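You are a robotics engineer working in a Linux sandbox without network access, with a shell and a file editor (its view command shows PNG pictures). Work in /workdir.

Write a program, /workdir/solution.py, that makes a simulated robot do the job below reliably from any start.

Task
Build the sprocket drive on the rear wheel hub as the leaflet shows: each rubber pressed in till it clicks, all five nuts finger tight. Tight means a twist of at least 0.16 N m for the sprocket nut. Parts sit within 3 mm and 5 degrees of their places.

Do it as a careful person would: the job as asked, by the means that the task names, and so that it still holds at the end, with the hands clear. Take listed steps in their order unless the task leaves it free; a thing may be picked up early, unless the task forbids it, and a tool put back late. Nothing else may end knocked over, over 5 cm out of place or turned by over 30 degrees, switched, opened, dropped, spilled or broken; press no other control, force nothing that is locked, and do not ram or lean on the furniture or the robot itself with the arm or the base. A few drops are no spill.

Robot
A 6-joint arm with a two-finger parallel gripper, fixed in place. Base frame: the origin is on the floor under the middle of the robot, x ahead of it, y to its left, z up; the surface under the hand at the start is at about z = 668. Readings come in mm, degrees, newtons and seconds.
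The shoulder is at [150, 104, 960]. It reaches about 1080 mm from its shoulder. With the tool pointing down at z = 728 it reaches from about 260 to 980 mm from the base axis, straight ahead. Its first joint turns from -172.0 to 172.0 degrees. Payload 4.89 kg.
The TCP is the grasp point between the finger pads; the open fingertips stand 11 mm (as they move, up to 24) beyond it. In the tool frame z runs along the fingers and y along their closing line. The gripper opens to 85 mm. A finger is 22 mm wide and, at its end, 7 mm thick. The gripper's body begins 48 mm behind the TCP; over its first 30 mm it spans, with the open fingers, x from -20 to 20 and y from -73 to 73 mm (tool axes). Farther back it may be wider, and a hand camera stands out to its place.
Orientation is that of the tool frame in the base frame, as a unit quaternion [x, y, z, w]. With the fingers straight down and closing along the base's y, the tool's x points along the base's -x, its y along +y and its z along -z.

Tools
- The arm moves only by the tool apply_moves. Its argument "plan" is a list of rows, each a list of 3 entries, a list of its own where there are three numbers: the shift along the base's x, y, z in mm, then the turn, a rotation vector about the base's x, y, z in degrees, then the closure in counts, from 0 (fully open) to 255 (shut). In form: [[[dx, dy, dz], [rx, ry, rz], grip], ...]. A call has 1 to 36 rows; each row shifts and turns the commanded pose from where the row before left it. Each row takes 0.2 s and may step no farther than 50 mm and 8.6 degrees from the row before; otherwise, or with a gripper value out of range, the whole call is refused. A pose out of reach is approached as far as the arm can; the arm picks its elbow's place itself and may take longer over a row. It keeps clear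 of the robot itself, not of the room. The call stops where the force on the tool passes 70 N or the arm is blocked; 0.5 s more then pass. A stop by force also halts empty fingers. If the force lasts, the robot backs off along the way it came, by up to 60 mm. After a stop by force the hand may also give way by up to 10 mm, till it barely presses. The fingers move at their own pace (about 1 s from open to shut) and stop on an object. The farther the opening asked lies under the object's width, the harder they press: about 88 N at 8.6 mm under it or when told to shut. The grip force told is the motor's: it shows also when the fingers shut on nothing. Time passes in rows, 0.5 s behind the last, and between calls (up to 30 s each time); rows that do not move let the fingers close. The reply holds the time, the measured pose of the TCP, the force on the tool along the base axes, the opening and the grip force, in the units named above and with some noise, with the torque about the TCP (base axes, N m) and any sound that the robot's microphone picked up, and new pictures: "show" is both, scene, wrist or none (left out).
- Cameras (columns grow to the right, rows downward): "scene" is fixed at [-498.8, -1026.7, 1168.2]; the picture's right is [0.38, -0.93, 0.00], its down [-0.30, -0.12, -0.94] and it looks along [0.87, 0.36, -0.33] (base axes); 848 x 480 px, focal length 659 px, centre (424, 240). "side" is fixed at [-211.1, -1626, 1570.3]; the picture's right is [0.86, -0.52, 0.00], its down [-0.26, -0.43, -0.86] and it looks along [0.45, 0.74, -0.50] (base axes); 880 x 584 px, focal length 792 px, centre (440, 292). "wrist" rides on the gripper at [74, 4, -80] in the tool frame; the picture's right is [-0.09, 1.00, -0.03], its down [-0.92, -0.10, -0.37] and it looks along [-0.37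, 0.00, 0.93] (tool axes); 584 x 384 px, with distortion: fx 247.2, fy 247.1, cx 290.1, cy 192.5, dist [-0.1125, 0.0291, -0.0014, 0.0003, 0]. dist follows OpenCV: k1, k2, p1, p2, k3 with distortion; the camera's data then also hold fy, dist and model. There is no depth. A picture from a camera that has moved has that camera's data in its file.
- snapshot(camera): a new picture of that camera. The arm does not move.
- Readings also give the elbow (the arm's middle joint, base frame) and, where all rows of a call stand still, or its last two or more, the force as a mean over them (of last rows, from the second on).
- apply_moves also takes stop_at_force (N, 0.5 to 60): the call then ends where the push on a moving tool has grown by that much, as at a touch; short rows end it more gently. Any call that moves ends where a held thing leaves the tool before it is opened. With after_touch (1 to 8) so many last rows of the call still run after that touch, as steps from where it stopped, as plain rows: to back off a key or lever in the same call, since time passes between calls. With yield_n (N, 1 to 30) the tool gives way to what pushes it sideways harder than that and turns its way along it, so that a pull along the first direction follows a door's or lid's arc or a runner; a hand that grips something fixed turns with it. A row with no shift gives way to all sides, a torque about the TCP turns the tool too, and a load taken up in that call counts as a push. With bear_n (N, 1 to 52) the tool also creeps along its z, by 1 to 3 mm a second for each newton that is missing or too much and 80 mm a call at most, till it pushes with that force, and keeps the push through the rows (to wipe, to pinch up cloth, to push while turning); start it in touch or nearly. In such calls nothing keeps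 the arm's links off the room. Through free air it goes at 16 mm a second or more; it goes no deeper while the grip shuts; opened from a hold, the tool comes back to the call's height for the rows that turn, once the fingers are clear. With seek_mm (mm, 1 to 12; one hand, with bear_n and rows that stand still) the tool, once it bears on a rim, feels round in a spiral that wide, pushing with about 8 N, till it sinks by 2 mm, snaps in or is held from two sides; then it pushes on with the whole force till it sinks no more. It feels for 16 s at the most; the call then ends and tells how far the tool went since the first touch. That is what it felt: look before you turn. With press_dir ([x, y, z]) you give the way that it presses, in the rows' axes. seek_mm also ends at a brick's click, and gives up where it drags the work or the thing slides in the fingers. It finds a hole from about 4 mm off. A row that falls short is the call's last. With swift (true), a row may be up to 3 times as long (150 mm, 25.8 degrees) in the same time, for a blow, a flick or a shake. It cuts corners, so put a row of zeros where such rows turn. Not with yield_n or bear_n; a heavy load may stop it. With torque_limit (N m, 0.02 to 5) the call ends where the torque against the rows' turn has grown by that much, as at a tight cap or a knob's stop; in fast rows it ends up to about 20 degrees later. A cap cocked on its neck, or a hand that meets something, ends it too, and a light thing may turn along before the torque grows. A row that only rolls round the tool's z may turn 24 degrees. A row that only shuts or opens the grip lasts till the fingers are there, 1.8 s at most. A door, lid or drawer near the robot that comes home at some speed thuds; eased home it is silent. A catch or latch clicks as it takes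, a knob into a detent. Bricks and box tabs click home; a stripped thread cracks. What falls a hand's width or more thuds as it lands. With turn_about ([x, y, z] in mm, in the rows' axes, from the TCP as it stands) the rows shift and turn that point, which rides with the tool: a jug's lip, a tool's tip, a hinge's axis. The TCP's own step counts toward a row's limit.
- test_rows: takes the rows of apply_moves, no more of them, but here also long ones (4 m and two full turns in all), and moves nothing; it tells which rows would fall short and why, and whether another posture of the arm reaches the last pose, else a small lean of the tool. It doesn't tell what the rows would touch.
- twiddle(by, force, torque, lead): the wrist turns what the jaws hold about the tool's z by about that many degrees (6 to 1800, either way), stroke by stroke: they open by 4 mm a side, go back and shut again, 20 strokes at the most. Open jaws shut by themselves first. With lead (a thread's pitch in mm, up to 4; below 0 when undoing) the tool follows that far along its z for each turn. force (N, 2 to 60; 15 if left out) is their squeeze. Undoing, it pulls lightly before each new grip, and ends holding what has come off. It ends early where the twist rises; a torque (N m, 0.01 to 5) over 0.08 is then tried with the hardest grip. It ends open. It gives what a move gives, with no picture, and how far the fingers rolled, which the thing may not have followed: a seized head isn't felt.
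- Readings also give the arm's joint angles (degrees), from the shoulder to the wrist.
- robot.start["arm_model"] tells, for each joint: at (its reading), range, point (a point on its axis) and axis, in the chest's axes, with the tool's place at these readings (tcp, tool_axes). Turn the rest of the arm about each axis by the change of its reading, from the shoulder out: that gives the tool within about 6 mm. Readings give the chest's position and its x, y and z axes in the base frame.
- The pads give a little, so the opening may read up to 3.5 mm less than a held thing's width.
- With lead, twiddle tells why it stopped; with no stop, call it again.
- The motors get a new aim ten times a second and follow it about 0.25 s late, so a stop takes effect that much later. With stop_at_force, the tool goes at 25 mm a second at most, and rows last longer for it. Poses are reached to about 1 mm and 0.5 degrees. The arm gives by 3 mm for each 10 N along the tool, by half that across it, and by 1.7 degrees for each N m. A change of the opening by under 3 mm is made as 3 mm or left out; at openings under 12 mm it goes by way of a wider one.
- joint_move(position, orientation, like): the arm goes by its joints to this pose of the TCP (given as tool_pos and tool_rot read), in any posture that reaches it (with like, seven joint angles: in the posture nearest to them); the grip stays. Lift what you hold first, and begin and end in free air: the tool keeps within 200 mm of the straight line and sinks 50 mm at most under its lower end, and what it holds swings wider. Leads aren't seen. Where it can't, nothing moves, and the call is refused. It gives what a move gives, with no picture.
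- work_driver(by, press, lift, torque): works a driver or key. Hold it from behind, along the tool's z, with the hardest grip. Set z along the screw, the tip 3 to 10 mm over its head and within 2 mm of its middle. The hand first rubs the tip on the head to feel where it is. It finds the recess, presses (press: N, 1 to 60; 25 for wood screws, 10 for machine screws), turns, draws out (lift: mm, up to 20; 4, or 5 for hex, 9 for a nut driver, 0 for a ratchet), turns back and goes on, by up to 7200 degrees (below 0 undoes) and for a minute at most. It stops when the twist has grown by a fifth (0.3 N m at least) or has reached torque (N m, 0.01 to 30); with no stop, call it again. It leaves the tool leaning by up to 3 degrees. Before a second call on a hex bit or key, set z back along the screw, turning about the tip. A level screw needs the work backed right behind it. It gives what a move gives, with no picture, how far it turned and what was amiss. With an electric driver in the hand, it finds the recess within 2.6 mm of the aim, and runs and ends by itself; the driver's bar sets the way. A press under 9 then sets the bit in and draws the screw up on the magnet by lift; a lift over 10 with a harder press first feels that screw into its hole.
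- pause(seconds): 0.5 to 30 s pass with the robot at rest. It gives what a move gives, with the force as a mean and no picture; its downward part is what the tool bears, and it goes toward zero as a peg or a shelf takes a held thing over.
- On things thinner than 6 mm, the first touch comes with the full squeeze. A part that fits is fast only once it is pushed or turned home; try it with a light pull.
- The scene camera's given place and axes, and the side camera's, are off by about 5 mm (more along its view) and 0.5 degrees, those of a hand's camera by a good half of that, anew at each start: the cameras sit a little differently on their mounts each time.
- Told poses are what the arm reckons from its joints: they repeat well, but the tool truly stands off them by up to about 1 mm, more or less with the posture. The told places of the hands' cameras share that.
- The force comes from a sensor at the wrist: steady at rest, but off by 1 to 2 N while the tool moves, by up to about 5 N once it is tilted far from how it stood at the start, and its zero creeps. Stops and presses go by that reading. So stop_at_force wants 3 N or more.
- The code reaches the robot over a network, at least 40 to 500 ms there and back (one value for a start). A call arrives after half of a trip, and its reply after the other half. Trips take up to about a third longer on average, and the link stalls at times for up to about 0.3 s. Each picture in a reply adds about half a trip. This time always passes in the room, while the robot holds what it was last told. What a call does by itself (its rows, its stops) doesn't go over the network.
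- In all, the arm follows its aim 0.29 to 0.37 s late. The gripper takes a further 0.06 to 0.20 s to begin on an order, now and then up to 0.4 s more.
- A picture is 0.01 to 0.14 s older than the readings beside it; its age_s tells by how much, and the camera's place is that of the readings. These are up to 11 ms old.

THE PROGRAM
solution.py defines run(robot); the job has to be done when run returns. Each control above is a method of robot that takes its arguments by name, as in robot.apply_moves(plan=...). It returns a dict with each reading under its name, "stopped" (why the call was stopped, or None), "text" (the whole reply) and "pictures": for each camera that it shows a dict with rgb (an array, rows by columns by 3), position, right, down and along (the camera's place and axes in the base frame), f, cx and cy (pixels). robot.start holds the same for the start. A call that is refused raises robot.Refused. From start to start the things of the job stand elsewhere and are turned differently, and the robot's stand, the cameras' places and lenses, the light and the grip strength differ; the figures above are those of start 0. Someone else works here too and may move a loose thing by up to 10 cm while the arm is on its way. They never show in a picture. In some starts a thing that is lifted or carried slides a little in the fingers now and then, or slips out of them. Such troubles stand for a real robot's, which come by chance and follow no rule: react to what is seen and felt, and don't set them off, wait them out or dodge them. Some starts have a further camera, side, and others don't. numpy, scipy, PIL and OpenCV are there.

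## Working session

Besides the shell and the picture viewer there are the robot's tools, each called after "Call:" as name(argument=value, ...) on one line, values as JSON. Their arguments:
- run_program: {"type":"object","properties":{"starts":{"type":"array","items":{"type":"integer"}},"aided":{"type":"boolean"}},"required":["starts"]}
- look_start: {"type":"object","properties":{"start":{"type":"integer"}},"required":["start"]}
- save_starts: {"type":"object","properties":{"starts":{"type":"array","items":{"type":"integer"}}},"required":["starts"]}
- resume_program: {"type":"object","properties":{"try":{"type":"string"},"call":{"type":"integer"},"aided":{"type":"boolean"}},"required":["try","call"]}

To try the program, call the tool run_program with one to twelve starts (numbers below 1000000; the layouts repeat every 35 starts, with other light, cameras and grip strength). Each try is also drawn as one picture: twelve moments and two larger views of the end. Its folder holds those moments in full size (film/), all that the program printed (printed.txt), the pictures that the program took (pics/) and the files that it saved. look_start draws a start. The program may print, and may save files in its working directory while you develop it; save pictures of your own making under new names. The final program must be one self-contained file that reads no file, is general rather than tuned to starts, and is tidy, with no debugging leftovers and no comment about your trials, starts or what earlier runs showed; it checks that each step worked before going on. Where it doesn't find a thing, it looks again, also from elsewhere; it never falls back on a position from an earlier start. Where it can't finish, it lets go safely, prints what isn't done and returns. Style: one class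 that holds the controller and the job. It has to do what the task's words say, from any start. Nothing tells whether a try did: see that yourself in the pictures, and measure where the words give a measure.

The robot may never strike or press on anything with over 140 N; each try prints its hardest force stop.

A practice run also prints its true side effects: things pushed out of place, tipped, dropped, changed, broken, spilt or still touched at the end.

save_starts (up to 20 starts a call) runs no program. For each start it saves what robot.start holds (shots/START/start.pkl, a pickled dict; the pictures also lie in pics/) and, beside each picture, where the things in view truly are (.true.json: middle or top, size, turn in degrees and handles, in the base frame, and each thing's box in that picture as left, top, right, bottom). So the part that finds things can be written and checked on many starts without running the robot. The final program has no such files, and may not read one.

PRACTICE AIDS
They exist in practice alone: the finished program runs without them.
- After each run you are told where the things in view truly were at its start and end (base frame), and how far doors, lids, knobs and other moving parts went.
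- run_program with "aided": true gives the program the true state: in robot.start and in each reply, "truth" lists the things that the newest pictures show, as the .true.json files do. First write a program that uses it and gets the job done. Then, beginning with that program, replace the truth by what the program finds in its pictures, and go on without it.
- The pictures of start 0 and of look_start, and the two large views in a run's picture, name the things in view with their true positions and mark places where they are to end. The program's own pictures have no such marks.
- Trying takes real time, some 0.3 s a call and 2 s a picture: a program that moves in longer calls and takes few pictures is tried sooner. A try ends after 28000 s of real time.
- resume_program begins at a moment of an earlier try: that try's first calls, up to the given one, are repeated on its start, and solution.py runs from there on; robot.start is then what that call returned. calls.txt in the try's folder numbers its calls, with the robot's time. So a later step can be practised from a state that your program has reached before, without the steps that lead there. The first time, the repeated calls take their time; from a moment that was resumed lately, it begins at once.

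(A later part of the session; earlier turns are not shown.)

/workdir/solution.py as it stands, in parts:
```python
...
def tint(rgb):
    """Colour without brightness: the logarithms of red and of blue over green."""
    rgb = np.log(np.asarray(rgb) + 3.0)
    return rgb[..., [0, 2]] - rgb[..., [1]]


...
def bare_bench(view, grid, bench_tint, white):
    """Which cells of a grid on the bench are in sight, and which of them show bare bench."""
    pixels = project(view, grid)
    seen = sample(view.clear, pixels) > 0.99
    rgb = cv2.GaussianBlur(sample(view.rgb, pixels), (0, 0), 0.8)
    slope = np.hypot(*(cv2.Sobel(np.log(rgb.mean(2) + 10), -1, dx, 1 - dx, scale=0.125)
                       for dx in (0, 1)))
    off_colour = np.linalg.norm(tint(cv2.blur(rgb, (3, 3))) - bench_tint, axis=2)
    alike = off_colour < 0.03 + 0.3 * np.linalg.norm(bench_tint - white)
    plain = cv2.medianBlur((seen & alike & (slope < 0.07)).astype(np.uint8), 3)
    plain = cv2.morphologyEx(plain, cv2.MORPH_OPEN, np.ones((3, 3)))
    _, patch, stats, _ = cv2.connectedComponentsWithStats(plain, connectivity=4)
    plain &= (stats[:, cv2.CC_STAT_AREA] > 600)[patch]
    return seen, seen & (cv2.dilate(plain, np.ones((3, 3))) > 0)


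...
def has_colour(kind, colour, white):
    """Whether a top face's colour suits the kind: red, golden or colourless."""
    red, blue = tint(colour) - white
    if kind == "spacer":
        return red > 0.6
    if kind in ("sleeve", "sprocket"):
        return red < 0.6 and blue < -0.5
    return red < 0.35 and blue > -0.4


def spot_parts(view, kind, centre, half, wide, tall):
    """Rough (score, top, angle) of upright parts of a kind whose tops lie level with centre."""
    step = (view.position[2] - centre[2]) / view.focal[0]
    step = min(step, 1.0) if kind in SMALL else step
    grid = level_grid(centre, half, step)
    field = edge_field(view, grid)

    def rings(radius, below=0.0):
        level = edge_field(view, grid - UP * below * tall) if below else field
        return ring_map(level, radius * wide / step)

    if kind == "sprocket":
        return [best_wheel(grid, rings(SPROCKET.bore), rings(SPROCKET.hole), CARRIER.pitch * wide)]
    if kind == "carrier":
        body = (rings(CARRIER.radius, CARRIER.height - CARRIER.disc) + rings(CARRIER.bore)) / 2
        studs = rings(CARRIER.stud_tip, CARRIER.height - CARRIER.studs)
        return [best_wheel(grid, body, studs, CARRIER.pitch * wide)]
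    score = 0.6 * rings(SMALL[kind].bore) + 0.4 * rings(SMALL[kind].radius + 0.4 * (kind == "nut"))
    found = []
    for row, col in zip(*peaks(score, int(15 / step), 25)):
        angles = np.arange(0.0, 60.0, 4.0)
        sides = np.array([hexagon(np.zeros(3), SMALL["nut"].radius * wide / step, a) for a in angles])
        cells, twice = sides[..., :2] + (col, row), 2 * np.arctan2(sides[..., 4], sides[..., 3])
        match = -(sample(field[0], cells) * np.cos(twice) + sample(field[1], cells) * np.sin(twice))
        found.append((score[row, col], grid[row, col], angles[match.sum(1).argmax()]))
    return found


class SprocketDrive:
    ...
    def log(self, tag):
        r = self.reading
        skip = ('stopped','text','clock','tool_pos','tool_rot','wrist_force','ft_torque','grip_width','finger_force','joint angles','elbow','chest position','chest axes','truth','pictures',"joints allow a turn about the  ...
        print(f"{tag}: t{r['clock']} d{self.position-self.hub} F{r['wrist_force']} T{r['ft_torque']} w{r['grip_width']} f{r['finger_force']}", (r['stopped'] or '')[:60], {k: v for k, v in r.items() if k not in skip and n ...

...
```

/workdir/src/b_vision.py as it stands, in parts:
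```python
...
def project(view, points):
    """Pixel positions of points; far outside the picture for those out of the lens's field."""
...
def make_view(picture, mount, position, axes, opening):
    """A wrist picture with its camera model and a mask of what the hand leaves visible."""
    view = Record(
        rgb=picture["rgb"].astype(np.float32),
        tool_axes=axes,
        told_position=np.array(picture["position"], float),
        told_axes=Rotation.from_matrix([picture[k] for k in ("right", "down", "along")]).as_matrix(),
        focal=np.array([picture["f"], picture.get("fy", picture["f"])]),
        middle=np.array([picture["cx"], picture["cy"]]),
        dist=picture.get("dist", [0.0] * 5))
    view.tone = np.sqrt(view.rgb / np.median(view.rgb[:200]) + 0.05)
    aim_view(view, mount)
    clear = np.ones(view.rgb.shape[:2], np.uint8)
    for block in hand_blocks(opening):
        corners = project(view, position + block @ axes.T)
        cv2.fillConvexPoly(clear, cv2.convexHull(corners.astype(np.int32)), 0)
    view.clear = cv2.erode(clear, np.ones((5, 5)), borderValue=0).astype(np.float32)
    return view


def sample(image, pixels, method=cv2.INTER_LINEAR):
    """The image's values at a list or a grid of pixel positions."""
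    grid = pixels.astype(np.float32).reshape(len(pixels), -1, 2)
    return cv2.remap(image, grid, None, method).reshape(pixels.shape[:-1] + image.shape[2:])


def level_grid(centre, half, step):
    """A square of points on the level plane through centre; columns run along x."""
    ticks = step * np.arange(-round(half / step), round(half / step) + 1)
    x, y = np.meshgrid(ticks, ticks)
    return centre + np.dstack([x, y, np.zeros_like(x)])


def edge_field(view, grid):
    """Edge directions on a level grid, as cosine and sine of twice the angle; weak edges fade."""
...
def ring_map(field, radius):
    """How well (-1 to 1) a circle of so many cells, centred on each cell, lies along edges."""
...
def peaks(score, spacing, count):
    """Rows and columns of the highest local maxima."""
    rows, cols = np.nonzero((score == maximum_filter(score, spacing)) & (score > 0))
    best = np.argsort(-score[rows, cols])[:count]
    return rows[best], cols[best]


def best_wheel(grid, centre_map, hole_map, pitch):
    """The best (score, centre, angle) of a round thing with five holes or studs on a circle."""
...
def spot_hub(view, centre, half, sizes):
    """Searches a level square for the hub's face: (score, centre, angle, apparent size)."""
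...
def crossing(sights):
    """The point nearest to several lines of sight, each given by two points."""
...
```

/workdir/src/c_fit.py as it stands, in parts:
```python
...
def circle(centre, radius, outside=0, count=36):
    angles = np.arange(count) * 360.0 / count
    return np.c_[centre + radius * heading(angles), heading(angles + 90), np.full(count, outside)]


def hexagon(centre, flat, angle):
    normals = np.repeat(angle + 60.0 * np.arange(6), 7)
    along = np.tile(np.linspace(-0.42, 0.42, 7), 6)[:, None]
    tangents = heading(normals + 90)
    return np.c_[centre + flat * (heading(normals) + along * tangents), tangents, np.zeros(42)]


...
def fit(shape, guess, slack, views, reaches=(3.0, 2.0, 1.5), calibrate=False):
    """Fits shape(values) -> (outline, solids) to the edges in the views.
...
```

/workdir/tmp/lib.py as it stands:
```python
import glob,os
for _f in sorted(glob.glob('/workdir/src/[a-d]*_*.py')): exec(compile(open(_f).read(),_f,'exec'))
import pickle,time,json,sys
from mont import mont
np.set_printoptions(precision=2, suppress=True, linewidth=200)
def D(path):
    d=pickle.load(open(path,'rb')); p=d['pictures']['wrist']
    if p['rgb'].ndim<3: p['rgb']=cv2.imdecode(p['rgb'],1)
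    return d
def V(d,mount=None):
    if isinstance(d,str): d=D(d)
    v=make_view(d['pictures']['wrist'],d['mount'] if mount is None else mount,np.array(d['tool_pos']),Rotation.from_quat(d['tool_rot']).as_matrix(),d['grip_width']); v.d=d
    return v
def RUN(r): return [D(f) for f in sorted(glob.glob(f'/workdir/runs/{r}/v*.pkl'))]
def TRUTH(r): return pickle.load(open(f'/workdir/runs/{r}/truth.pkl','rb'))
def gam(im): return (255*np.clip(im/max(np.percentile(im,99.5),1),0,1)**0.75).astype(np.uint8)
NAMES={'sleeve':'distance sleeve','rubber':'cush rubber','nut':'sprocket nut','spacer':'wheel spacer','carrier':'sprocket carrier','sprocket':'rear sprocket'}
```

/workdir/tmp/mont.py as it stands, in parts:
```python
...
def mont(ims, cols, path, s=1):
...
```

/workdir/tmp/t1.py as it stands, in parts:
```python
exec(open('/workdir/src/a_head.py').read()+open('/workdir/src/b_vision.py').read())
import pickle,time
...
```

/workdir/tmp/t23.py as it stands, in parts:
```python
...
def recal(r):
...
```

View /workdir/tmp/m.png

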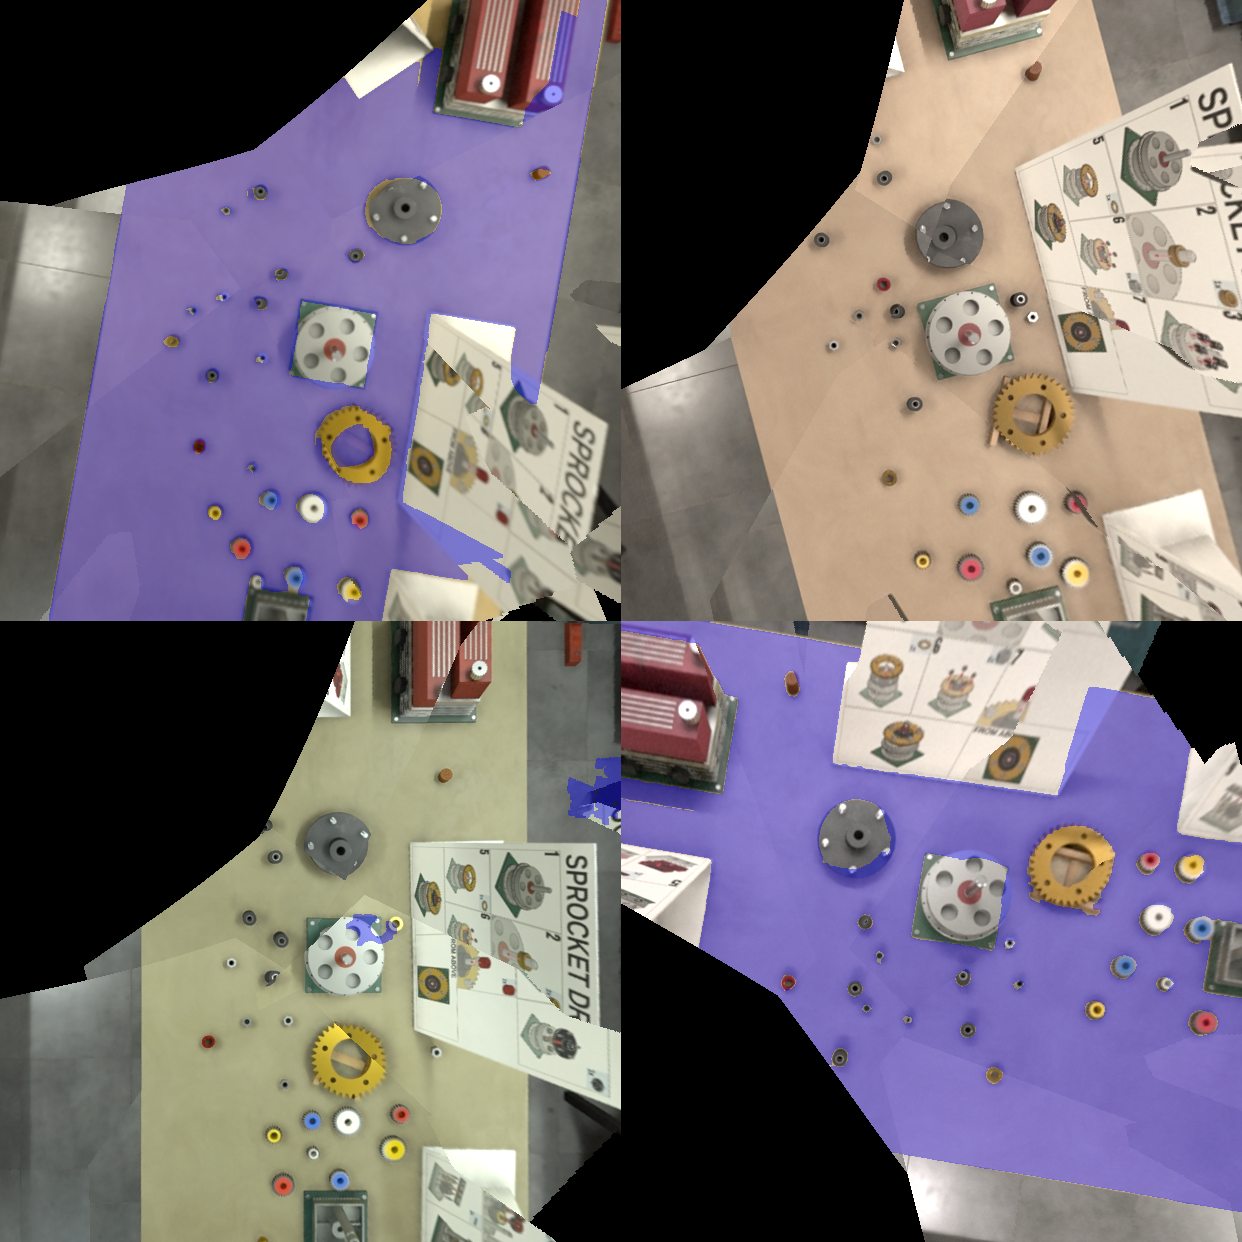

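```bash
cd /workdir/src; cat > a_head.py <<'E'
"""Builds the sprocket drive on the rear wheel hub, in the leaflet's order.

Sleeve, five cush rubbers, carrier, sprocket, five nuts, spacer. All things are
found with the wrist camera, which is first calibrated on the hub itself.
Lengths are in mm, angles in degrees, forces in N and torques in N m.
A pose of the hand is (x, y, z, yaw, tilt); the tilt is about its closing line.
"""
from itertools import product
from types import SimpleNamespace as Record

import cv2
import numpy as np
from scipy.ndimage import maximum_filter
from scipy.optimize import least_squares
from scipy.spatial.transform import Rotation

# The kit's proportions. Radii scale with its measured width, heights with its measured height.
HUB = Record(face=68.0, radius=64.0, seal=18.65, pocket=13.15, pitch=43.0, flange=73.0)
AXLE = Record(radius=8.0, tip=5.5, height=58.2)
STUDS = Record(pitch=53.0, tip=4.0, hole=5.3, height=35.0)
# width: between the pads; grip: fingertips over the underside; seat: top over the hub's face.
PARTS = {
    "sleeve": Record(radius=13.5, bore=8.45, height=10.0, width=27.0, grip=1.5, seat=10.0),
    "rubber": Record(radius=12.7, bore=5.6, height=24.0, width=25.0, grip=12.0, seat=8.0),
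    "carrier": Record(radius=65.8, bore=8.4, height=51.0, width=39.2, grip=33.0, seat=40.0,
                      disc=28.0, studs=46.0),
    "sprocket": Record(radius=71.5, bore=38.7, height=7.0, width=33.8, grip=-1.0, seat=24.0,
                       rest=13.7),
    "nut": Record(radius=8.5, bore=5.2, height=11.0, width=17.0, grip=2.0, seat=36.0),
    "spacer": Record(radius=12.0, bore=8.45, height=14.0, width=24.0, grip=2.0, seat=54.0),
}
LARGE = ("carrier", "sprocket")

# The robot.
ARM = Record(root=np.array([60.0, 0.0, 960.0]), offset=134.0, wrist=100.0, hand=242.0,
             straight=817.0, longest=808.0, shortest=170.0, roll=168.0)
OPEN = 85.0
WIDTHS = [0.0, 8.8, 18.4, 35.2, 52.5, 68.5, OPEN]
COUNTS = [255, 230, 200, 150, 100, 50, 0]

# The map of the bench: its cells, and the gaps kept round things with the cost of not keeping them.
CELL = 2.0
GAPS = {2: 400.0, 4: 60.0, 8: 20.0, 16: 5.0}

UP = np.array([0.0, 0.0, 1.0])
STILL = (np.zeros(3), np.zeros(3))


# ---------------------------------------------------------------- geometry

def heading(angle):
    """Level unit vector(s) at this angle from the base's x."""
    a = np.radians(angle)
    return np.stack([np.cos(a), np.sin(a), np.zeros_like(a)], -1)


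def bearing(vector):
    return np.degrees(np.arctan2(vector[1], vector[0]))


def wrap(angle, period=360.0):
    return (angle + period / 2) % period - period / 2


def unit(vectors):
    return vectors / np.maximum(np.linalg.norm(vectors, axis=-1, keepdims=True), 1e-9)


def apart(a, b):
    """Distance as seen from above."""
    return np.linalg.norm(np.asarray(a)[..., :2] - np.asarray(b)[..., :2], axis=-1)


def at_height(point, z):
    return np.array([point[0], point[1], z], float)


def raised(pose, by):
    return np.r_[pose[:3] + by * UP, pose[3:]]


def five(centre, radius, angle):
    """The five places of a bolt circle."""
    return centre + radius * heading(angle + 72.0 * np.arange(5))


def turn(vector):
    return cv2.Rodrigues(np.radians(np.asarray(vector, float)))[0]


def attitude(yaw, tilt=0.0):
    """Tool axes: fingers down and turned by yaw, then their tips swung away from the camera."""
    return turn(yaw * UP) @ turn([0.0, -tilt, 0.0]) @ np.diag([-1.0, 1.0, -1.0])


# ---------------------------------------------------------------- the robot's shape

def posture(pose):
    """The arm at a pose: its stretch, its first and last joint's angle, and its wrist's links."""
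    axes = attitude(*pose[3:])
    wrist = pose[:3] - ARM.hand * axes[:, 2]
    aside = np.degrees(np.arcsin(min(1.0, ARM.offset / apart(wrist, ARM.root))))
    swing = bearing(wrist - ARM.root) - aside
    across = heading(swing + 90.0)
    outward = unit(np.cross(axes[:, 2], across))
    bend = wrist - ARM.wrist * outward
    forearm = bend - ARM.offset * across
    stretch = np.linalg.norm(forearm - ARM.root)
    elbow = (forearm + ARM.root + UP * np.sqrt(max(ARM.straight ** 2 - stretch ** 2, 0.0))) / 2
    return Record(stretch=stretch, swing=swing,
                  roll=np.degrees(np.arctan2(axes[:, 1] @ outward, -axes[:, 0] @ outward)),
                  links=[(wrist, bend - 25 * outward), (bend, forearm - 25 * across), (forearm, elbow)])


def facing(position, roll=0.0):
    """The upright pose at this position that has the last joint at roll."""
    return np.r_[position, posture(np.r_[position, 0.0, 0.0]).swing - roll, 0.0]


def in_reach(pose):
    arm = posture(pose)
    return (ARM.shortest < arm.stretch < ARM.longest
            and abs(arm.roll) < ARM.roll and abs(arm.swing - pose[3]) < 180)


def drawn_in(pose):
    """The pose, shifted towards the robot as far as its reach demands."""
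    pose = np.array(pose, float)
    while posture(pose).stretch > ARM.longest and apart(pose, ARM.root) > 300:
        pose[:3] -= 5.0 * heading(bearing(pose[:3] - ARM.root))
    return pose


def tip_length(opening):
    """How far the fingertips stand beyond the TCP; they swing on an arc."""
    return np.sqrt(57.0 ** 2 - (opening / 2 - 6.5) ** 2) - 33.1


def hand_blocks(opening):
    """The fingers, their links and the palm, each as the eight corners of a block (tool frame)."""
    def section(z, half_x, y0, y1):
        return [(x, y, z) for x in (-half_x, half_x) for y in (y0, y1)]

    tip, pad = tip_length(opening), opening / 2
    blocks = [section(-48, 20, -40, 40) + section(-78, 30, -40, 40)]
    for s in (-1, 1):
        blocks.append(section(tip, 11, s * pad, s * (pad + 7))
                      + section(tip - 38, 11, s * pad, s * (pad + 14)))
        blocks.append(section(tip - 38, 17, s * pad, s * (pad + 30))
                      + section(-70, 20, s * 5, s * 73))
    return np.array(blocks, float)


def hand_points(opening):
    """Points all over the fingers, the gripper's body and the camera (tool frame)."""
    camera = list(product((-115, -68), (45, 102), (-24, 32)))
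    shares = [(1 - s, s) for s in np.linspace(0, 1, 4)]
    blend = np.array([np.einsum("i,j,k", *mix).ravel() for mix in product(shares, repeat=3)])
    body = [40 * heading(np.arange(0, 360, 30)) + z * UP for z in range(-78, -290, -20)]
    return np.vstack([blend @ block for block in [*hand_blocks(opening), camera]] + body)


def arm_points(pose):
    """Points on the underside of the wrist and the forearm."""
    around = heading(np.arange(0, 360, 60))
    shell = 48 * np.vstack([around, unit(around - UP), -UP])
    lines = np.vstack([np.linspace(a, b, 10) for a, b in posture(pose).links])
    return (lines[:, None] + shell).reshape(-1, 3)


E
python3 - <<'E'
s=open('b_vision.py').read()
s=s.replace("cv2.erode(clear, np.ones((5, 5)), borderValue=0)","cv2.erode(clear, np.ones((9, 9)), borderValue=0)")
open('b_vision.py','w').write(s)
E
cat > d_parts.py <<'E'
# ---------------------------------------------------------------- the bench and the parts in pictures

def tint(rgb):
    """Colour without brightness: the logarithms of red and of blue over green."""
    rgb = np.log(np.asarray(rgb) + 3.0)
    return rgb[..., [0, 2]] - rgb[..., [1]]


def colour_at(views, points):
    """The median colour of those points that are in sight."""
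    pixels = [project(view, points) for view in views]
    colours = np.vstack([sample(v.rgb, p)[sample(v.clear, p) > 0.99] for v, p in zip(views, pixels)])
    return np.median(colours, 0) if len(colours) else np.zeros(3)


def disc(radius):
    """A round brush for the map."""
    return cv2.getStructuringElement(cv2.MORPH_ELLIPSE, (2 * round(radius / CELL) + 1,) * 2)


def bare_bench(view, grid, bench_tint, white):
    """Which cells of a grid on the bench are in sight, and which of them show bare bench."""
    pixels = project(view, grid)
    seen = sample(view.clear, pixels) > 0.99
    rgb = cv2.GaussianBlur(sample(view.rgb, pixels), (0, 0), 0.7)
    slope = np.hypot(*(cv2.Sobel(np.log(rgb.mean(2) + 10), -1, dx, 1 - dx, scale=0.125)
                       for dx in (0, 1)))
    off_colour = np.linalg.norm(tint(cv2.blur(rgb, (3, 3))) - bench_tint, axis=2)
    alike = off_colour < 0.03 + 0.3 * np.linalg.norm(bench_tint - white)
    plain = cv2.medianBlur((seen & alike & (slope < 0.08)).astype(np.uint8), 3)
    plain = cv2.morphologyEx(plain, cv2.MORPH_OPEN, np.ones((3, 3)))
    _, patch, stats, _ = cv2.connectedComponentsWithStats(plain, connectivity=4)
    plain &= (stats[:, cv2.CC_STAT_AREA] > 400)[patch]
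    return seen, seen & (cv2.dilate(plain, disc(CELL)) > 0)


def tall_things(grid, bare, known):
    """A safe guess at the height of the large things on the map that are not among the known ones.

    They are taken to rise from their near edge a little more steeply than a standing leaflet.
    """
    def hull(cells):
        return cv2.fillConvexPoly(np.zeros(bare.shape, np.uint8), cv2.convexHull(cells), 1) > 0

    root = (ARM.root - grid[0, 0])[:2] / CELL
    cells = cv2.findNonZero(cv2.morphologyEx(bare.astype(np.uint8), cv2.MORPH_OPEN, disc(20)))
    size = (int(1600 / CELL), 2880)
    polar = (tuple(root), size[0], cv2.INTER_NEAREST + cv2.WARP_FILL_OUTLIERS)
    on_bench = np.maximum.accumulate(cv2.warpPolar(hull(cells).astype(np.uint8), size, *polar), 1)
    large = cv2.morphologyEx((~bare & ~known).astype(np.uint8), cv2.MORPH_OPEN, disc(32))
    large = cv2.dilate(large, disc(16)) & ~bare & ~known
    behind = np.maximum.accumulate(cv2.warpPolar(large, size, *polar) & (on_bench.cumsum(1) > 10), 1)
    depth = cv2.warpPolar(behind.cumsum(1).astype(np.float32) * CELL, bare.shape, *polar[:2],
                          polar[2] + cv2.WARP_INVERSE_MAP)
    return np.minimum(2.5 * depth, 320.0) * large


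def part_outline(kind, values, wide, tall):
    """Outline and solids of a part. values: centre of its top, its angle, its lean about x and y."""
    size, origin = PARTS[kind], np.zeros(3)
    rings, solids = [circle(origin, size.bore * wide, int(kind != "sprocket"))], []
    if kind == "carrier":
        plate, tips = (UP * (z - size.height) * tall for z in (size.disc, size.studs))
        rings += [circle(p, STUDS.tip * wide, count=20) for p in five(tips, STUDS.pitch * wide, values[3])]
        rings += [circle(plate, size.radius * wide), circle(origin, size.width / 2 * wide)]
        solids = [(*(values[:3] + plate), values[2], size.width / 2 * wide)]
    elif kind == "sprocket":
        rings += [circle(p, STUDS.hole * wide, count=20) for p in five(origin, STUDS.pitch * wide, values[3])]
    elif kind == "nut":
        rings.append(hexagon(origin, size.radius * wide, values[3]))
    else:
        rings.append(circle(origin, size.radius * wide))
    outline, lean = np.vstack(rings), turn([values[4], values[5], 0.0]).T
    return np.c_[outline[:, :3] @ lean + values[:3], outline[:, 3:6] @ lean, outline[:, 6]], solids


def has_colour(kind, colour, white):
    """Whether a top face's colour suits the kind: red, golden or colourless."""
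    red, blue = tint(colour) - white
    if kind == "spacer":
        return red > 0.6
    if kind in ("sleeve", "sprocket"):
        return red < 0.6 and blue < -0.5
    return red < 0.35 and blue > -0.4


def spot_parts(view, kind, centre, half, wide, tall):
    """Rough (score, top, angle) of upright parts of a kind whose tops lie level with centre."""
    size = PARTS[kind]
    step = (view.position[2] - centre[2]) / view.focal[0]
    step = step if kind in LARGE else min(step, 1.0)
    grid = level_grid(centre, half + size.radius * wide, step)
    field = edge_field(view, grid)

    def rings(radius, below=0.0):
        level = edge_field(view, grid - UP * below * tall) if below else field
        return ring_map(level, radius * wide / step)

    if kind == "sprocket":
        return [best_wheel(grid, rings(size.bore), rings(STUDS.hole), STUDS.pitch * wide)]
    if kind == "carrier":
        body = (rings(size.radius, size.height - size.disc) + rings(size.bore)) / 2
        return [best_wheel(grid, body, rings(STUDS.tip, size.height - size.studs), STUDS.pitch * wide)]
    score = 0.6 * rings(size.bore) + 0.4 * rings(size.radius + 0.4 * (kind == "nut"))
    angles = np.arange(0.0, 60.0, 4.0)
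    sides = np.array([hexagon(np.zeros(3), size.radius * wide / step, a) for a in angles])
    twice = 2 * np.arctan2(sides[..., 4], sides[..., 3])
    found = []
    for row, col in zip(*peaks(score, int(15 / step), 25)):
        cells = sides[..., :2] + (col, row)
        match = -(sample(field[0], cells) * np.cos(twice) + sample(field[1], cells) * np.sin(twice))
        found.append((score[row, col], grid[row, col], angles[match.sum(1).argmax()]))
    return found


E
cat > e_motion.py <<'E'
class SprocketDrive:
    """The controller and the job. A step that goes wrong raises RuntimeError and is tried again."""

    def __init__(self, robot):
        self.robot = robot
        self.reading = robot.start
        self.opening = OPEN
        self.ceiling = self.position[2]
        self.mount = np.zeros(6)    # the camera's error on its bracket: shift and turn
        self.relief = {}            # for each gap, the heights that the hand has to stay over
        self.loose = {}             # where the large parts lie on the bench
        self.hints = {}             # for each kind, places worth a closer look
        self.stack = 12.0           # how high the wide parts of the drive stand on the hub
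        self.held = None
        self.clicked = False

    # ------------------------------------------------------------ the arm

    @property
    def position(self):
        return np.array(self.reading["tool_pos"], float)

    @property
    def axes(self):
        return Rotation.from_quat(self.reading["tool_rot"]).as_matrix()

    @property
    def pose(self):
        """The hand's pose, its yaw counted so that no change of it crosses the last joint's end."""
        axes, joints = self.axes, self.reading["joint angles"]
        rough = joints[0] - joints[-1]
        yaw = rough + wrap(bearing(axes[:, 1]) - 90 - rough)
        tilt = np.degrees(np.arctan2(axes[:, 2] @ heading(yaw), -axes[2, 2]))
        return np.r_[self.position, yaw, tilt]

    def send(self, steps, **limits):
        """Runs (shift, turn) steps with the present opening. Tells whether a limit ended them."""
        grip = int(round(np.interp(self.opening, WIDTHS, COUNTS)))
        rows = [[[float(v) for v in shift], [float(v) for v in spin], grip] for shift, spin in steps]
        for first in range(0, len(rows), 36):
            self.reading = self.robot.apply_moves(plan=rows[first:first + 36], **limits)
            self.clicked |= any(word in str(self.reading.get("heard")) for word in ("snap", "click"))
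            stop = self.reading["stopped"] or ""
            if self.held and ("left the tool" in stop or self.reading["finger_force"] < 3):
                self.held = None
                raise RuntimeError("the part slipped out of the fingers")
            if stop and not limits:
                raise RuntimeError(stop)
            if stop:
                return True
        return False

    def follow(self, poses, pace=40.0, **limits):
        """Goes straight from pose to pose, by pace mm a row at most."""
        last, axes, steps = self.pose, self.axes, []
        for pose in poses:
            change = pose - last
            count = int(max(np.linalg.norm(change[:3]) / pace, np.linalg.norm(change[3:]) / 8.0)) + 1
            for between in np.linspace(last, pose, count + 1)[1:]:
                axes, before = attitude(*between[3:]), axes
                steps.append((change[:3] / count,
                              Rotation.from_matrix(axes @ before.T).as_rotvec(degrees=True)))
            last = pose
        return self.send(steps + [STILL], **limits)

    def settle(self, pose):
        """Goes to a pose nearby as exactly as the arm can."""
        for _ in range(4):
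            self.follow([pose], pace=15.0)
            if apart(self.position, pose) < 0.2 and abs(self.pose - pose)[2:].max() < 0.35:
                break

    def feel(self, depth, force, pace=1.0):
        """Goes down by depth (up, if below zero), or till the hand meets this force."""
        count = int(abs(depth) / pace) + 1
        return self.send([(-UP * depth / count, np.zeros(3))] * count + [STILL], stop_at_force=force)

    def grip(self, opening):
        self.opening = float(np.clip(opening, 0.0, OPEN))
        self.send([STILL, STILL])

    def look(self):
        picture = self.robot.snapshot(camera="wrist")["pictures"]["wrist"]
        return make_view(picture, self.mount, self.position, self.axes, self.reading["grip_width"])

    # ------------------------------------------------------------ keeping clear of things

    def map_bench(self, views, centre, radius):
        """Enters what the views show. Round centre, what two of them see replaces older knowledge."""
        seen, bare = np.sum([bare_bench(v, self.grid, self.bench_tint, self.white) for v in views], 0)
        self.bare = (bare > 0) | (self.bare & ((seen < 2) | (apart(self.grid, centre) > radius)))

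    def draw_relief(self, without=None):
        """Works out the heights to stay over, leaving out the part that is to be taken."""
        height = np.maximum(self.towers, 26.0 * self.tall) * ~self.bare
        if without:
            height[apart(self.grid, without.top) < PARTS[without.kind].radius * self.wide + 9] = 0
        solids = [(self.hub, HUB.flange + 2, HUB.face + self.stack),
                  (self.hub, PARTS["spacer"].radius, HUB.face + AXLE.height)]
        if "carrier" in self.loose and not (without and without.kind == "carrier"):
            solids.append((self.loose["carrier"], PARTS["carrier"].radius, PARTS["carrier"].height))
        for centre, radius, top in solids:
            height = np.maximum(height, top * self.tall * (apart(self.grid, centre) < radius * self.wide))
        self.relief = {gap: cv2.dilate((height + gap * (height > 0)).astype(np.float32), disc(gap))
                       for gap in GAPS}

    def height_at(self, layer, points):
        return sample(layer, (points - self.grid[0, 0])[..., :2] / CELL, cv2.INTER_NEAREST)

    def body(self, opening):
        """Points on the hand and on what it holds (tool frame)."""
        return np.vstack([hand_points(opening)] + ([self.held.points] if self.held else []))

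    def overlaps(self, pose, body):
        """For each gap, by how much the arm would have to rise at this pose to keep it."""
        points = np.vstack([pose[:3] + body @ attitude(*pose[3:]).T, arm_points(pose)])
        return {gap: (self.bench + self.height_at(layer, points) - points[:, 2]).max()
                for gap, layer in self.relief.items()}

    def crowding(self, pose, body):
        """The cost of how near the arm comes to things at this pose."""
        return sum(GAPS[gap] * (1 + depth / 20) for gap, depth in self.overlaps(pose, body).items()
                   if depth > 0)

    def lifted(self, pose, body):
        """The pose, brought into reach and raised till it is well clear of everything."""
        for _ in range(40):
            pose = drawn_in(pose)
            rise = max(self.overlaps(pose, body).values(), default=-np.inf) + 8.0
            if rise < 0.1:
                break
            pose = raised(pose, min(rise, 15.0))
        return pose

    def travel(self, goal):
        """Goes up as far as is needed, round the robot's base, and down to the goal."""
        ends = np.array([self.pose, goal])
        body = np.vstack([self.body(self.opening), hand_points(self.reading["grip_width"])])
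        count = int(max(apart(*ends) / 36, np.linalg.norm(ends[1, 3:] - ends[0, 3:]) / 7.5)) + 1
        ends[:, :2] = [(apart(end, ARM.root), bearing(end[:3] - ARM.root)) for end in ends]
        way = np.linspace(*ends, 3 * count + 1)
        way[:, :2] = (ARM.root + way[:, :1] * heading(way[:, 1]))[:, :2]
        for _ in range(2):
            way = np.array([self.lifted(pose, body) for pose in way])
            z = maximum_filter(way[:, 2], 5)
            way[:, 2] = np.minimum(np.maximum.accumulate(z), np.maximum.accumulate(z[::-1])[::-1])
        way = [drawn_in(pose) for pose in way[::3]]
        self.follow([way[0], *way, way[-1], goal])

    def look_from(self, position, roll=0.0):
        """A picture from this place, or from as near to it as the arm can safely be."""
        self.travel(self.lifted(facing(drawn_in(facing(position))[:3], roll), self.body(self.opening)))
        return self.look()

    def free_spot(self, radius, near):
        """A place on the bench with room for a thing of this radius and for the hand round it."""
        def room(blocked):
            return cv2.distanceTransform((~blocked).astype(np.uint8), cv2.DIST_L2, 5) * CELL

        lacks = [radius + 45 - room(~self.bare), 130 - room(self.relief[min(GAPS)] > 70 * self.tall),
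                 abs(apart(self.grid, ARM.root) - 600) - 180]
        cost = apart(self.grid, near) + 30 * np.maximum(lacks, 0).sum(0)
        return at_height(self.grid[np.unravel_index(cost.argmin(), cost.shape)], self.bench)

E
cat > f_find.py <<'E'
    # ------------------------------------------------------------ the hub and the bench

    def find_hub(self):
        """Sweeps over the bench at the start's height till the hub is seen from two places."""
        scene = self.robot.start["pictures"]["scene"]
        eye, along = np.array(scene["position"]), np.array(scene["along"])
        level = self.ceiling - 300.0
        aim = eye + along * (level - 100 - eye[2]) / along[2]
        for radius, offset in product((700, 500), (0, -25, 25, -50, 50, -75, 75, -100, 100)):
            angle = np.clip(bearing(aim - ARM.root) + offset, -120, 120)
            view = self.look_from(at_height(ARM.root + radius * heading(angle), self.ceiling))
            score, centre, _, size = spot_hub(view, at_height(self.position, level), 350,
                                              1.035 ** np.arange(-14, 15))
            if score < 0.45:
                continue
            views, sights = [], []
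            for side in (-90, 90):
                place = centre + 70 * heading(bearing(centre - ARM.root) + side)
                view = self.look_from(at_height(place, self.ceiling))
                score, point, pocket, seen = spot_hub(view, centre, 200, size * 1.02 ** np.arange(-3, 4))
                if score > 0.45:
                    views.append(view)
                    sights.append((view.position, point))
            if len(sights) == 2:
                self.hub, self.pocket = crossing(sights), pocket
                self.wide = seen * (view.position[2] - self.hub[2]) / (view.position[2] - level)
                return views
        raise RuntimeError("the hub was not found")

    def measure_hub(self, views):
        """Looks at the hub from all round: its pose and size, and the camera's own error."""
        above = self.hub + 120 * UP
        outward = bearing(self.hub - ARM.root)
        views = views + [self.look_from(above + 70 * heading(outward + side)) for side in (100, -100)]
        views += [self.look_from(above, roll) for roll in (-135, -45, 45, 135)]
        guess = np.r_[self.hub, self.pocket, self.wide, 1.0, self.mount]
        slack = np.r_[9, 9, 9, 3, 0.05, 1e-4, 3, 3, 1e-4, 0.4, 0.4, 0.4]
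        guess, _ = fit(hub_shape, guess, slack, views, (10, 8, 5, 3, 2), calibrate=True)
        guess[5], slack[5] = axle_scale(views, guess[:3], guess[4]), 0.02
        values, support = fit(hub_shape, guess, slack, views, (2, 1.5, 1.5), calibrate=True)
        if support < 0.5:
            raise RuntimeError("the hub could not be measured")
        self.hub, (self.pocket, self.wide, self.tall), self.mount = values[:3], values[3:6], values[6:]
        self.white = tint(colour_at(views, circle(self.hub, 60 * self.wide)[:, :3]))
        foot = self.hub - UP * HUB.face * self.tall
        self.bench_tint = tint(colour_at(views, level_grid(foot - 150 * heading(outward), 130, 5.0)))

    def touch(self, point, doubt):
        """Feels with the shut fingers for the surface near this point; gives its height."""
        self.opening = 0.0
        self.travel(facing(point + UP * (tip_length(0.0) + doubt + 10)))
        self.grip(0.0)
        if not self.feel(2 * doubt + 10, 4.0):
            raise RuntimeError("no surface was felt where the pictures show one")
        return self.position[2] - tip_length(0.0)

    def measure_workplace(self):
        """Finds the hub by sight, and the heights of its axle and of the bench by touch."""
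        self.measure_hub(self.find_hub())
        self.axle = self.hub + UP * AXLE.height * self.tall
        error = self.touch(self.axle, 15.0) - self.axle[2]
        self.hub, self.axle = self.hub + error * UP, self.axle + error * UP
        self.mount[2] -= error
        self.bench = self.hub[2] - HUB.face * self.tall
        self.grid = level_grid(at_height(self.hub, self.bench), 760.0, CELL)
        self.bare = np.zeros(self.grid.shape[:2], bool)
        self.towers = np.zeros(self.grid.shape[:2], np.float32)
        self.draw_relief()
        self.survey()
        self.bench = self.touch(self.free_spot(20.0, self.hub), 5.0)

    def survey(self, shift=0.0):
        """Looks over the whole bench from high up, maps it and notes where parts seem to lie."""
        self.opening = OPEN
        reach, outward = apart(self.hub, ARM.root), bearing(self.hub - ARM.root) + shift
        stops = [(reach + 60, a) for a in (0, 22, 44)]
        stops += [(max(reach - 220, 400), a) for a in (50, 25, 0, -28)] + [(reach + 60, -24)]
        views = [self.look_from(at_height(ARM.root + r * heading(outward + a), self.ceiling))
                 for r, a in stops]
        self.map_bench(views, self.hub, np.inf)
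        self.towers[:] = 0
        self.hints = {kind: self.sightings(kind, views, 280) for kind in LARGE}
        self.loose = {kind: places[0] for kind, places in self.hints.items() if places}
        known = apart(self.grid, self.hub) < 1.5 * HUB.flange * self.wide
        for kind, place in self.loose.items():
            known |= apart(self.grid, place) < PARTS[kind].radius * self.wide + 10
        self.towers = tall_things(self.grid, self.bare, known)
        self.hints.update({kind: self.sightings(kind, views, 280) for kind in PARTS if kind not in LARGE})
        self.draw_relief()

    # ------------------------------------------------------------ finding parts

    def level(self, kind):
        """How high the top of a part lies as it is laid out."""
        size = PARTS[kind]
        return self.bench + (size.height + getattr(size, "rest", 0.0)) * self.tall

    def coloured(self, kind, views, top):
        size = PARTS[kind]
        radius = size.bore + min(0.6 * (size.radius - size.bore), 6.0)
        return has_colour(kind, colour_at(views, circle(top, radius * self.wide)[:, :3]), self.white)

    def sightings(self, kind, views, half):
        """The places on the bench at which the views seem to show such a part, likeliest first."""
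        found = []
        for view in views:
            centre = at_height(view.position - 74 * view.tool_axes[:, 0], self.level(kind))
            found += [(score, top) for score, top, _ in spot_parts(view, kind, centre, half, self.wide, self.tall)
                      if score > 0.4 and apart(top, self.hub) > HUB.flange * self.wide
                      and self.height_at(self.towers, top[None])[0] < 100
                      and self.coloured(kind, [view], top)]
        places = []
        for _, top in sorted(found, key=lambda f: -f[0]):
            if all(apart(top, place) > 15 for place in places):
                places.append(top)
        return places

    def look_round(self, place):
        """Two pictures of a place, from its left and from its right."""
        self.opening = OPEN
        first = np.copysign(85.0, self.reading["joint angles"][-1])
        return [self.look_from(place + 140 * UP, roll) for roll in (first, -first)]

E
cat >> c_fit.py <<'E'
def axle_scale(views, face, wide):
    """The kit's scale of height: the one that puts the axle's end on edges in all views."""
    def on_edges(tall):
        grid = level_grid(face + UP * AXLE.height * tall, 12.0, 0.5)
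        maps = [ring_map(edge_field(view, grid), AXLE.tip * wide / 0.5) for view in views]
        return np.mean(maps, 0)[len(grid) // 2, len(grid) // 2]

    return max(np.arange(0.7, 1.45, 0.005), key=on_edges)


E
cat > x_collect.py <<'E'
    def work(self):
        T = self.robot.start['truth']
        _pk.dump(T, open('truth.pkl', 'wb'))
        self.measure_workplace()
        ca = [t for t in T if t['name'] == 'sprocket carrier'][0]
        print(f'R {apart(self.hub, ARM.root):.0f} w {self.wide:.3f} t {self.tall:.3f} D {ca["size"][0]/self.wide:.1f} H {ca["size"][2]/self.tall:.1f} bench {self.bench:.1f} vis {self.grid[0,0,2]:.1f} true {ca["foot_top_z"][0]:.1f}', self.mount, {k: len(v) for k, v in self.hints.items()}, self.reading['clock'])
        _dump(self, 'map0')
        places = []
        for k in PARTS:
            for p in self.hints[k][:9]:
                if all(apart(p, q) > 15 for q in places): places.append(p)
        while places:
            p = places.pop(int(np.argmin([apart(q, self.position) for q in places])))
            self._note = p
            self.map_bench(self.look_round(p), p, 120)
        _dump(self, 'map1')


def run(robot):
    SprocketDrive(robot).work()
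E
cat > z_dev.py <<'E'


import pickle as _pk, time as _time, sys as _sys, zlib as _zl
np.set_printoptions(precision=2, suppress=True, linewidth=200)
def _state(self): return {k: getattr(self, k, None) for k in ('hub', 'pocket', 'wide', 'tall', 'bench', 'white', 'bench_tint', 'axle', 'stack', 'ceiling')}
def _dump(self, name):
    open(name + '.z', 'wb').write(_zl.compress(_pk.dumps(dict(_state(self), bare=self.bare, towers=self.towers, origin=self.grid[len(self.grid) // 2, len(self.grid) // 2], hints=self.hints, loose=self.loose))))
def _look(self):
    r = self.robot.snapshot(camera="wrist")
    d = dict(self.reading); d.update(r); d['mount'] = self.mount.copy()
    self._n = getattr(self, '_n', 0) + 1
    d['state'] = _state(self); d['note'] = getattr(self, '_note', None); d['held'] = self.held and dict(vars(self.held))
    p = dict(r["pictures"]["wrist"]); p['rgb'] = cv2.imencode('.png', p['rgb'])[1]; d['pictures'] = {'wrist': p}
    f = _sys._getframe(1)
    while f.f_code.co_name in ('look_from', '<listcomp>', 'w'): f = f.f_back
    d['by'] = f.f_code.co_name
    _pk.dump(d, open(f'v{self._n:03d}.pkl', 'wb'))
    self._truth = r.get('truth')
    return make_view(r["pictures"]["wrist"], self.mount, self.position, self.axes, self.reading["grip_width"])
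SprocketDrive.look = _look
E
cat a_head.py b_vision.py c_fit.py d_parts.py e_motion.py f_find.py x_collect.py z_dev.py > ../solution.py; python3 -m py_compile ../solution.py
cd ../tmp; python3 - <<'E'
s=open('lib.py').read()
s=s.replace("for _f in sorted(glob.glob('/workdir/src/[a-d]*_*.py')): exec(compile(open(_f).read(),_f,'exec'))","open('/workdir/tmp/_all.py','w').write(''.join(open(_f).read() for _f in sorted(glob.glob('/workdir/src/[a-w]_*.py'))))\nexec(compile(open('/workdir/tmp/_all.py').read(),'/workdir/tmp/_all.py','exec'))")
s+='''
class Fake:
    """kinematic stand-in for the robot"""
    class Refused(Exception): pass
    def __init__(s,pose):
        s.p=np.array(pose[:3],float); s.R=attitude(*pose[3:]); s.t=0; s.w=85.; s.path=[]; s.start=s.read()
    def read(s):
        yaw=bearing(s.R[:,1])-90; tilt=np.degrees(np.arctan2(s.R[:,2]@heading(yaw),-s.R[2,2])); a=posture(np.r_[s.p,yaw,tilt])
        if a.stretch>815 or abs(a.roll)>174: print('OUT',a.stretch,a.roll)
        s.path.append(np.r_[s.p,yaw,tilt])
        return {'tool_pos':s.p.copy(),'tool_rot':Rotation.from_matrix(s.R).as_quat(),'joint angles':[a.swing,0,0,0,0,0,a.roll],'stopped':None,'finger_force':50,'grip_width':s.w,'clock':s.t}
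    def apply_moves(s,plan,**k):
        for d,r,g in plan:
            assert np.linalg.norm(d)<=50 and np.linalg.norm(r)<=8.6,(d,r)
            s.p+=d; s.R=turn(r)@s.R; s.t+=.2; s.w=np.interp(g,COUNTS[::-1],WIDTHS[::-1]); o=s.read()
        s.t+=.7
        return o
'''
open('lib.py','w').write(s)
E
cat > t24.py <<'E'
from lib import *
import t23
t23.ring_colour=lambda v,c,r: colour_at([v],circle(c,r)[:,:3])
ims=[]
for r in ['006_start0','006_start7','006_start20','006_start34']:
    s=t23.recal(r); J=SprocketDrive(Fake(facing(at_height(s.hub*.8,s.views[0].d['tool_pos'][2]))))
    J.hub,J.wide,J.tall,J.bench,J.white=s.hub,s.wide,s.tall,s.bench,s.white
    J.bench_tint=tint(colour_at(s.views[:1],level_grid(at_height(s.hub,s.bench)-150*heading(bearing(s.hub-ARM.root)),130,5.)))
    J.grid=level_grid(at_height(J.hub,J.bench),760.,CELL); J.bare=np.zeros(J.grid.shape[:2],bool); J.towers=np.zeros(J.grid.shape[:2],np.float32)
    t0=time.time(); J.draw_relief(); print('relief',time.time()-t0)
    it=iter(s.views[:6]+s.views[:2]); J.look=lambda: next(it)
    J.survey(); print(time.time()-t0,J.robot.t,{k:len(v) for k,v in J.hints.items()})
    im=np.dstack([np.clip(J.relief[2]*.8,0,255),np.clip(J.relief[2]*3,0,255),J.bare*100]).astype(np.uint8)
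    c=lambda p: tuple(((p[:2]-J.grid[0,0,:2])/CELL).astype(int).tolist())
    for k,col in zip(PARTS,[(255,255,0),(0,0,0),(0,255,255),(255,128,0),(255,255,255),(255,0,0)]):
        for p in J.hints[k]: cv2.circle(im,c(p),int(PARTS[k].radius/2+4),col,1)
    cv2.circle(im,c(J.free_spot(20,J.hub)),10,(255,0,255),2); cv2.circle(im,c(J.free_spot(80,J.hub)),40,(255,0,255),2); cv2.circle(im,c(ARM.root),10,(255,255,255),3)
    J.look=lambda:None; t0=time.time()
    for k in ('nut','sprocket'):
        for p in J.hints[k]: J.look_round(p); print((J.position-p).round(),end='')
    print(time.time()-t0,J.robot.t)
    ims.append(im[::-1])
mont(ims,2,'m.png',.8)
E
python3 t24.py
```

```text
006_start0 [ 5.06  1.99 -5.54 -0.36  0.13 -0.23] 0.7260834014717906
relief 0.06675457954406738
6.8675525188446045 25.99999999999995 {'carrier': 1, 'sprocket': 1, 'sleeve': 2, 'rubber': 29, 'nut': 37, 'spacer': 1}
[  0.   0. 140.][  0.   0. 140.][-76. 185. 140.][  0.   0. 140.][  0.   0. 140.][  0.   0. 140.][  0.   0. 140.][  0.   0. 140.][  0.   0. 140.][  0.   0. 140.][-50. 147. 140.][  0.   0. 140.][  0.   0. 140.][  0.   0. 365.][  0.   0. 140.][  0.   0. 140.][  0.   0. 140.][  0.   0. 140.][-26.  81. 140.][  0.   0. 140.][  0.   0. 140.][ -0.   0. 140.][  0.   0. 140.][  0.   0. 140.][  0.   0. 140.][  0.   0. 140.][  0.   0. 140.][  0.   0. 365.][  0.   0. 140.][  0.   0. 140.][-17.  25. 150.][  0.   0. 170.][  0.   0. 140.][  0.   0. 140.][  0.   0. 140.][-16.  25. 150.][  0.   0. 140.][-62. 108. 140.]4.217747211456299 397.7999999999875
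006_start7 [-1.1  -3.44  2.66  0.09  0.08  0.09] 0.8229942100909843
relief 0.05978083610534668
7.515046834945679 25.99999999999995 {'carrier': 1, 'sprocket': 1, 'sleeve': 1, 'rubber': 31, 'nut': 35, 'spacer': 2}
[  0.   0. 140.][  0.   0. 140.][-41.  20. 320.][  0.   0. 178.][  0.   0. 140.][ -9.   4. 320.][  0.   0. 140.][  0.   0. 140.][-148.  141.  140.][  0.   0. 140.][-77.  86. 140.][-193.  202.  140.][  0.   0. 140.][  0.   0. 140.][  0.   0. 140.][  0.   0. 140.][  0.   0. 140.][  0.   0. 140.][  0.   0. 180.][  0.   0. 140.][  0.   0. 140.][-105.    4.  364.][  0.   0. 140.][  0.   0. 140.][  0.   0. 140.][  0.   0. 180.][  0.   0. 140.][  0.   0. 305.][  0.  -0. 140.][  0.   0. 180.][  0.   0. 140.][ -4.   3. 140.][ -0.  -0. 140.][-22.  11. 290.][ -0.   0. 140.][-69.  50. 140.]7.447836399078369 404.7999999999873
006_start20 [ 4.39 -1.24 -8.78 -0.28 -0.02 -0.1 ] 0.839740995548361
relief 0.053481340408325195
7.583944320678711 25.99999999999995 {'carrier': 1, 'sprocket': 1, 'sleeve': 1, 'rubber': 17, 'nut': 34, 'spacer': 0}
[-169.  132.  366.][  0.   0. 366.][  0.   0. 366.][  0.   0. 366.][-40.  30. 366.][  0.   0. 366.][  0.   0. 366.][  0.   0. 366.][-145.   55.  366.][  0.   0. 366.][  0.   0. 366.][  0.   0. 366.][  0.   0. 260.][  0.   0. 345.][  0.   0. 366.][  0.   0. 345.][  0.   0. 307.][  0.   0. 366.][-120.   62.  366.][-312.  159.  366.][-160.   59.  366.][-148.   60.  366.][-238.   78.  366.][-250.  114.  366.][-191.   99.  366.][  0.   0. 366.][-212.  101.  366.][-304.  152.  366.][-116.   31.  366.][-139.   80.  366.][-222.   76.  366.][-123.   55.  366.][-20.  15. 366.][-21.  14. 366.][-60.  61. 336.]4.0776941776275635 338.1999999999906
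006_start34 [ 3.67 -0.41 -7.01  0.11  0.45  0.01] 0.9081214109926169
relief 0.047052860260009766
7.1184470653533936 24.799999999999955 {'carrier': 1, 'sprocket': 1, 'sleeve': 2, 'rubber': 22, 'nut': 26, 'spacer': 1}
[  0.   0. 140.][  0.   0. 140.][  0.   0. 140.][  0.   0. 140.][  0.   0. 140.][  0.   0. 140.][  0.   0. 140.][  0.   0. 140.][-132.  -70.  140.][  0.  -0. 140.][  0.   0. 140.][  0.   0. 140.][  0.   0. 140.][  0.   0. 140.][ -2.  -5. 170.][  0.   0. 140.][  0.   0. 140.][  0.   0. 140.][  0.   0. 140.][  0.   0. 140.][  0.   0. 140.][ -9. -18. 140.][  0.   0. 140.][  0.   0. 140.][ -6. -14. 185.][ -9. -18. 140.][-137. -117.  164.]4.104339599609375 287.39999999999304
```

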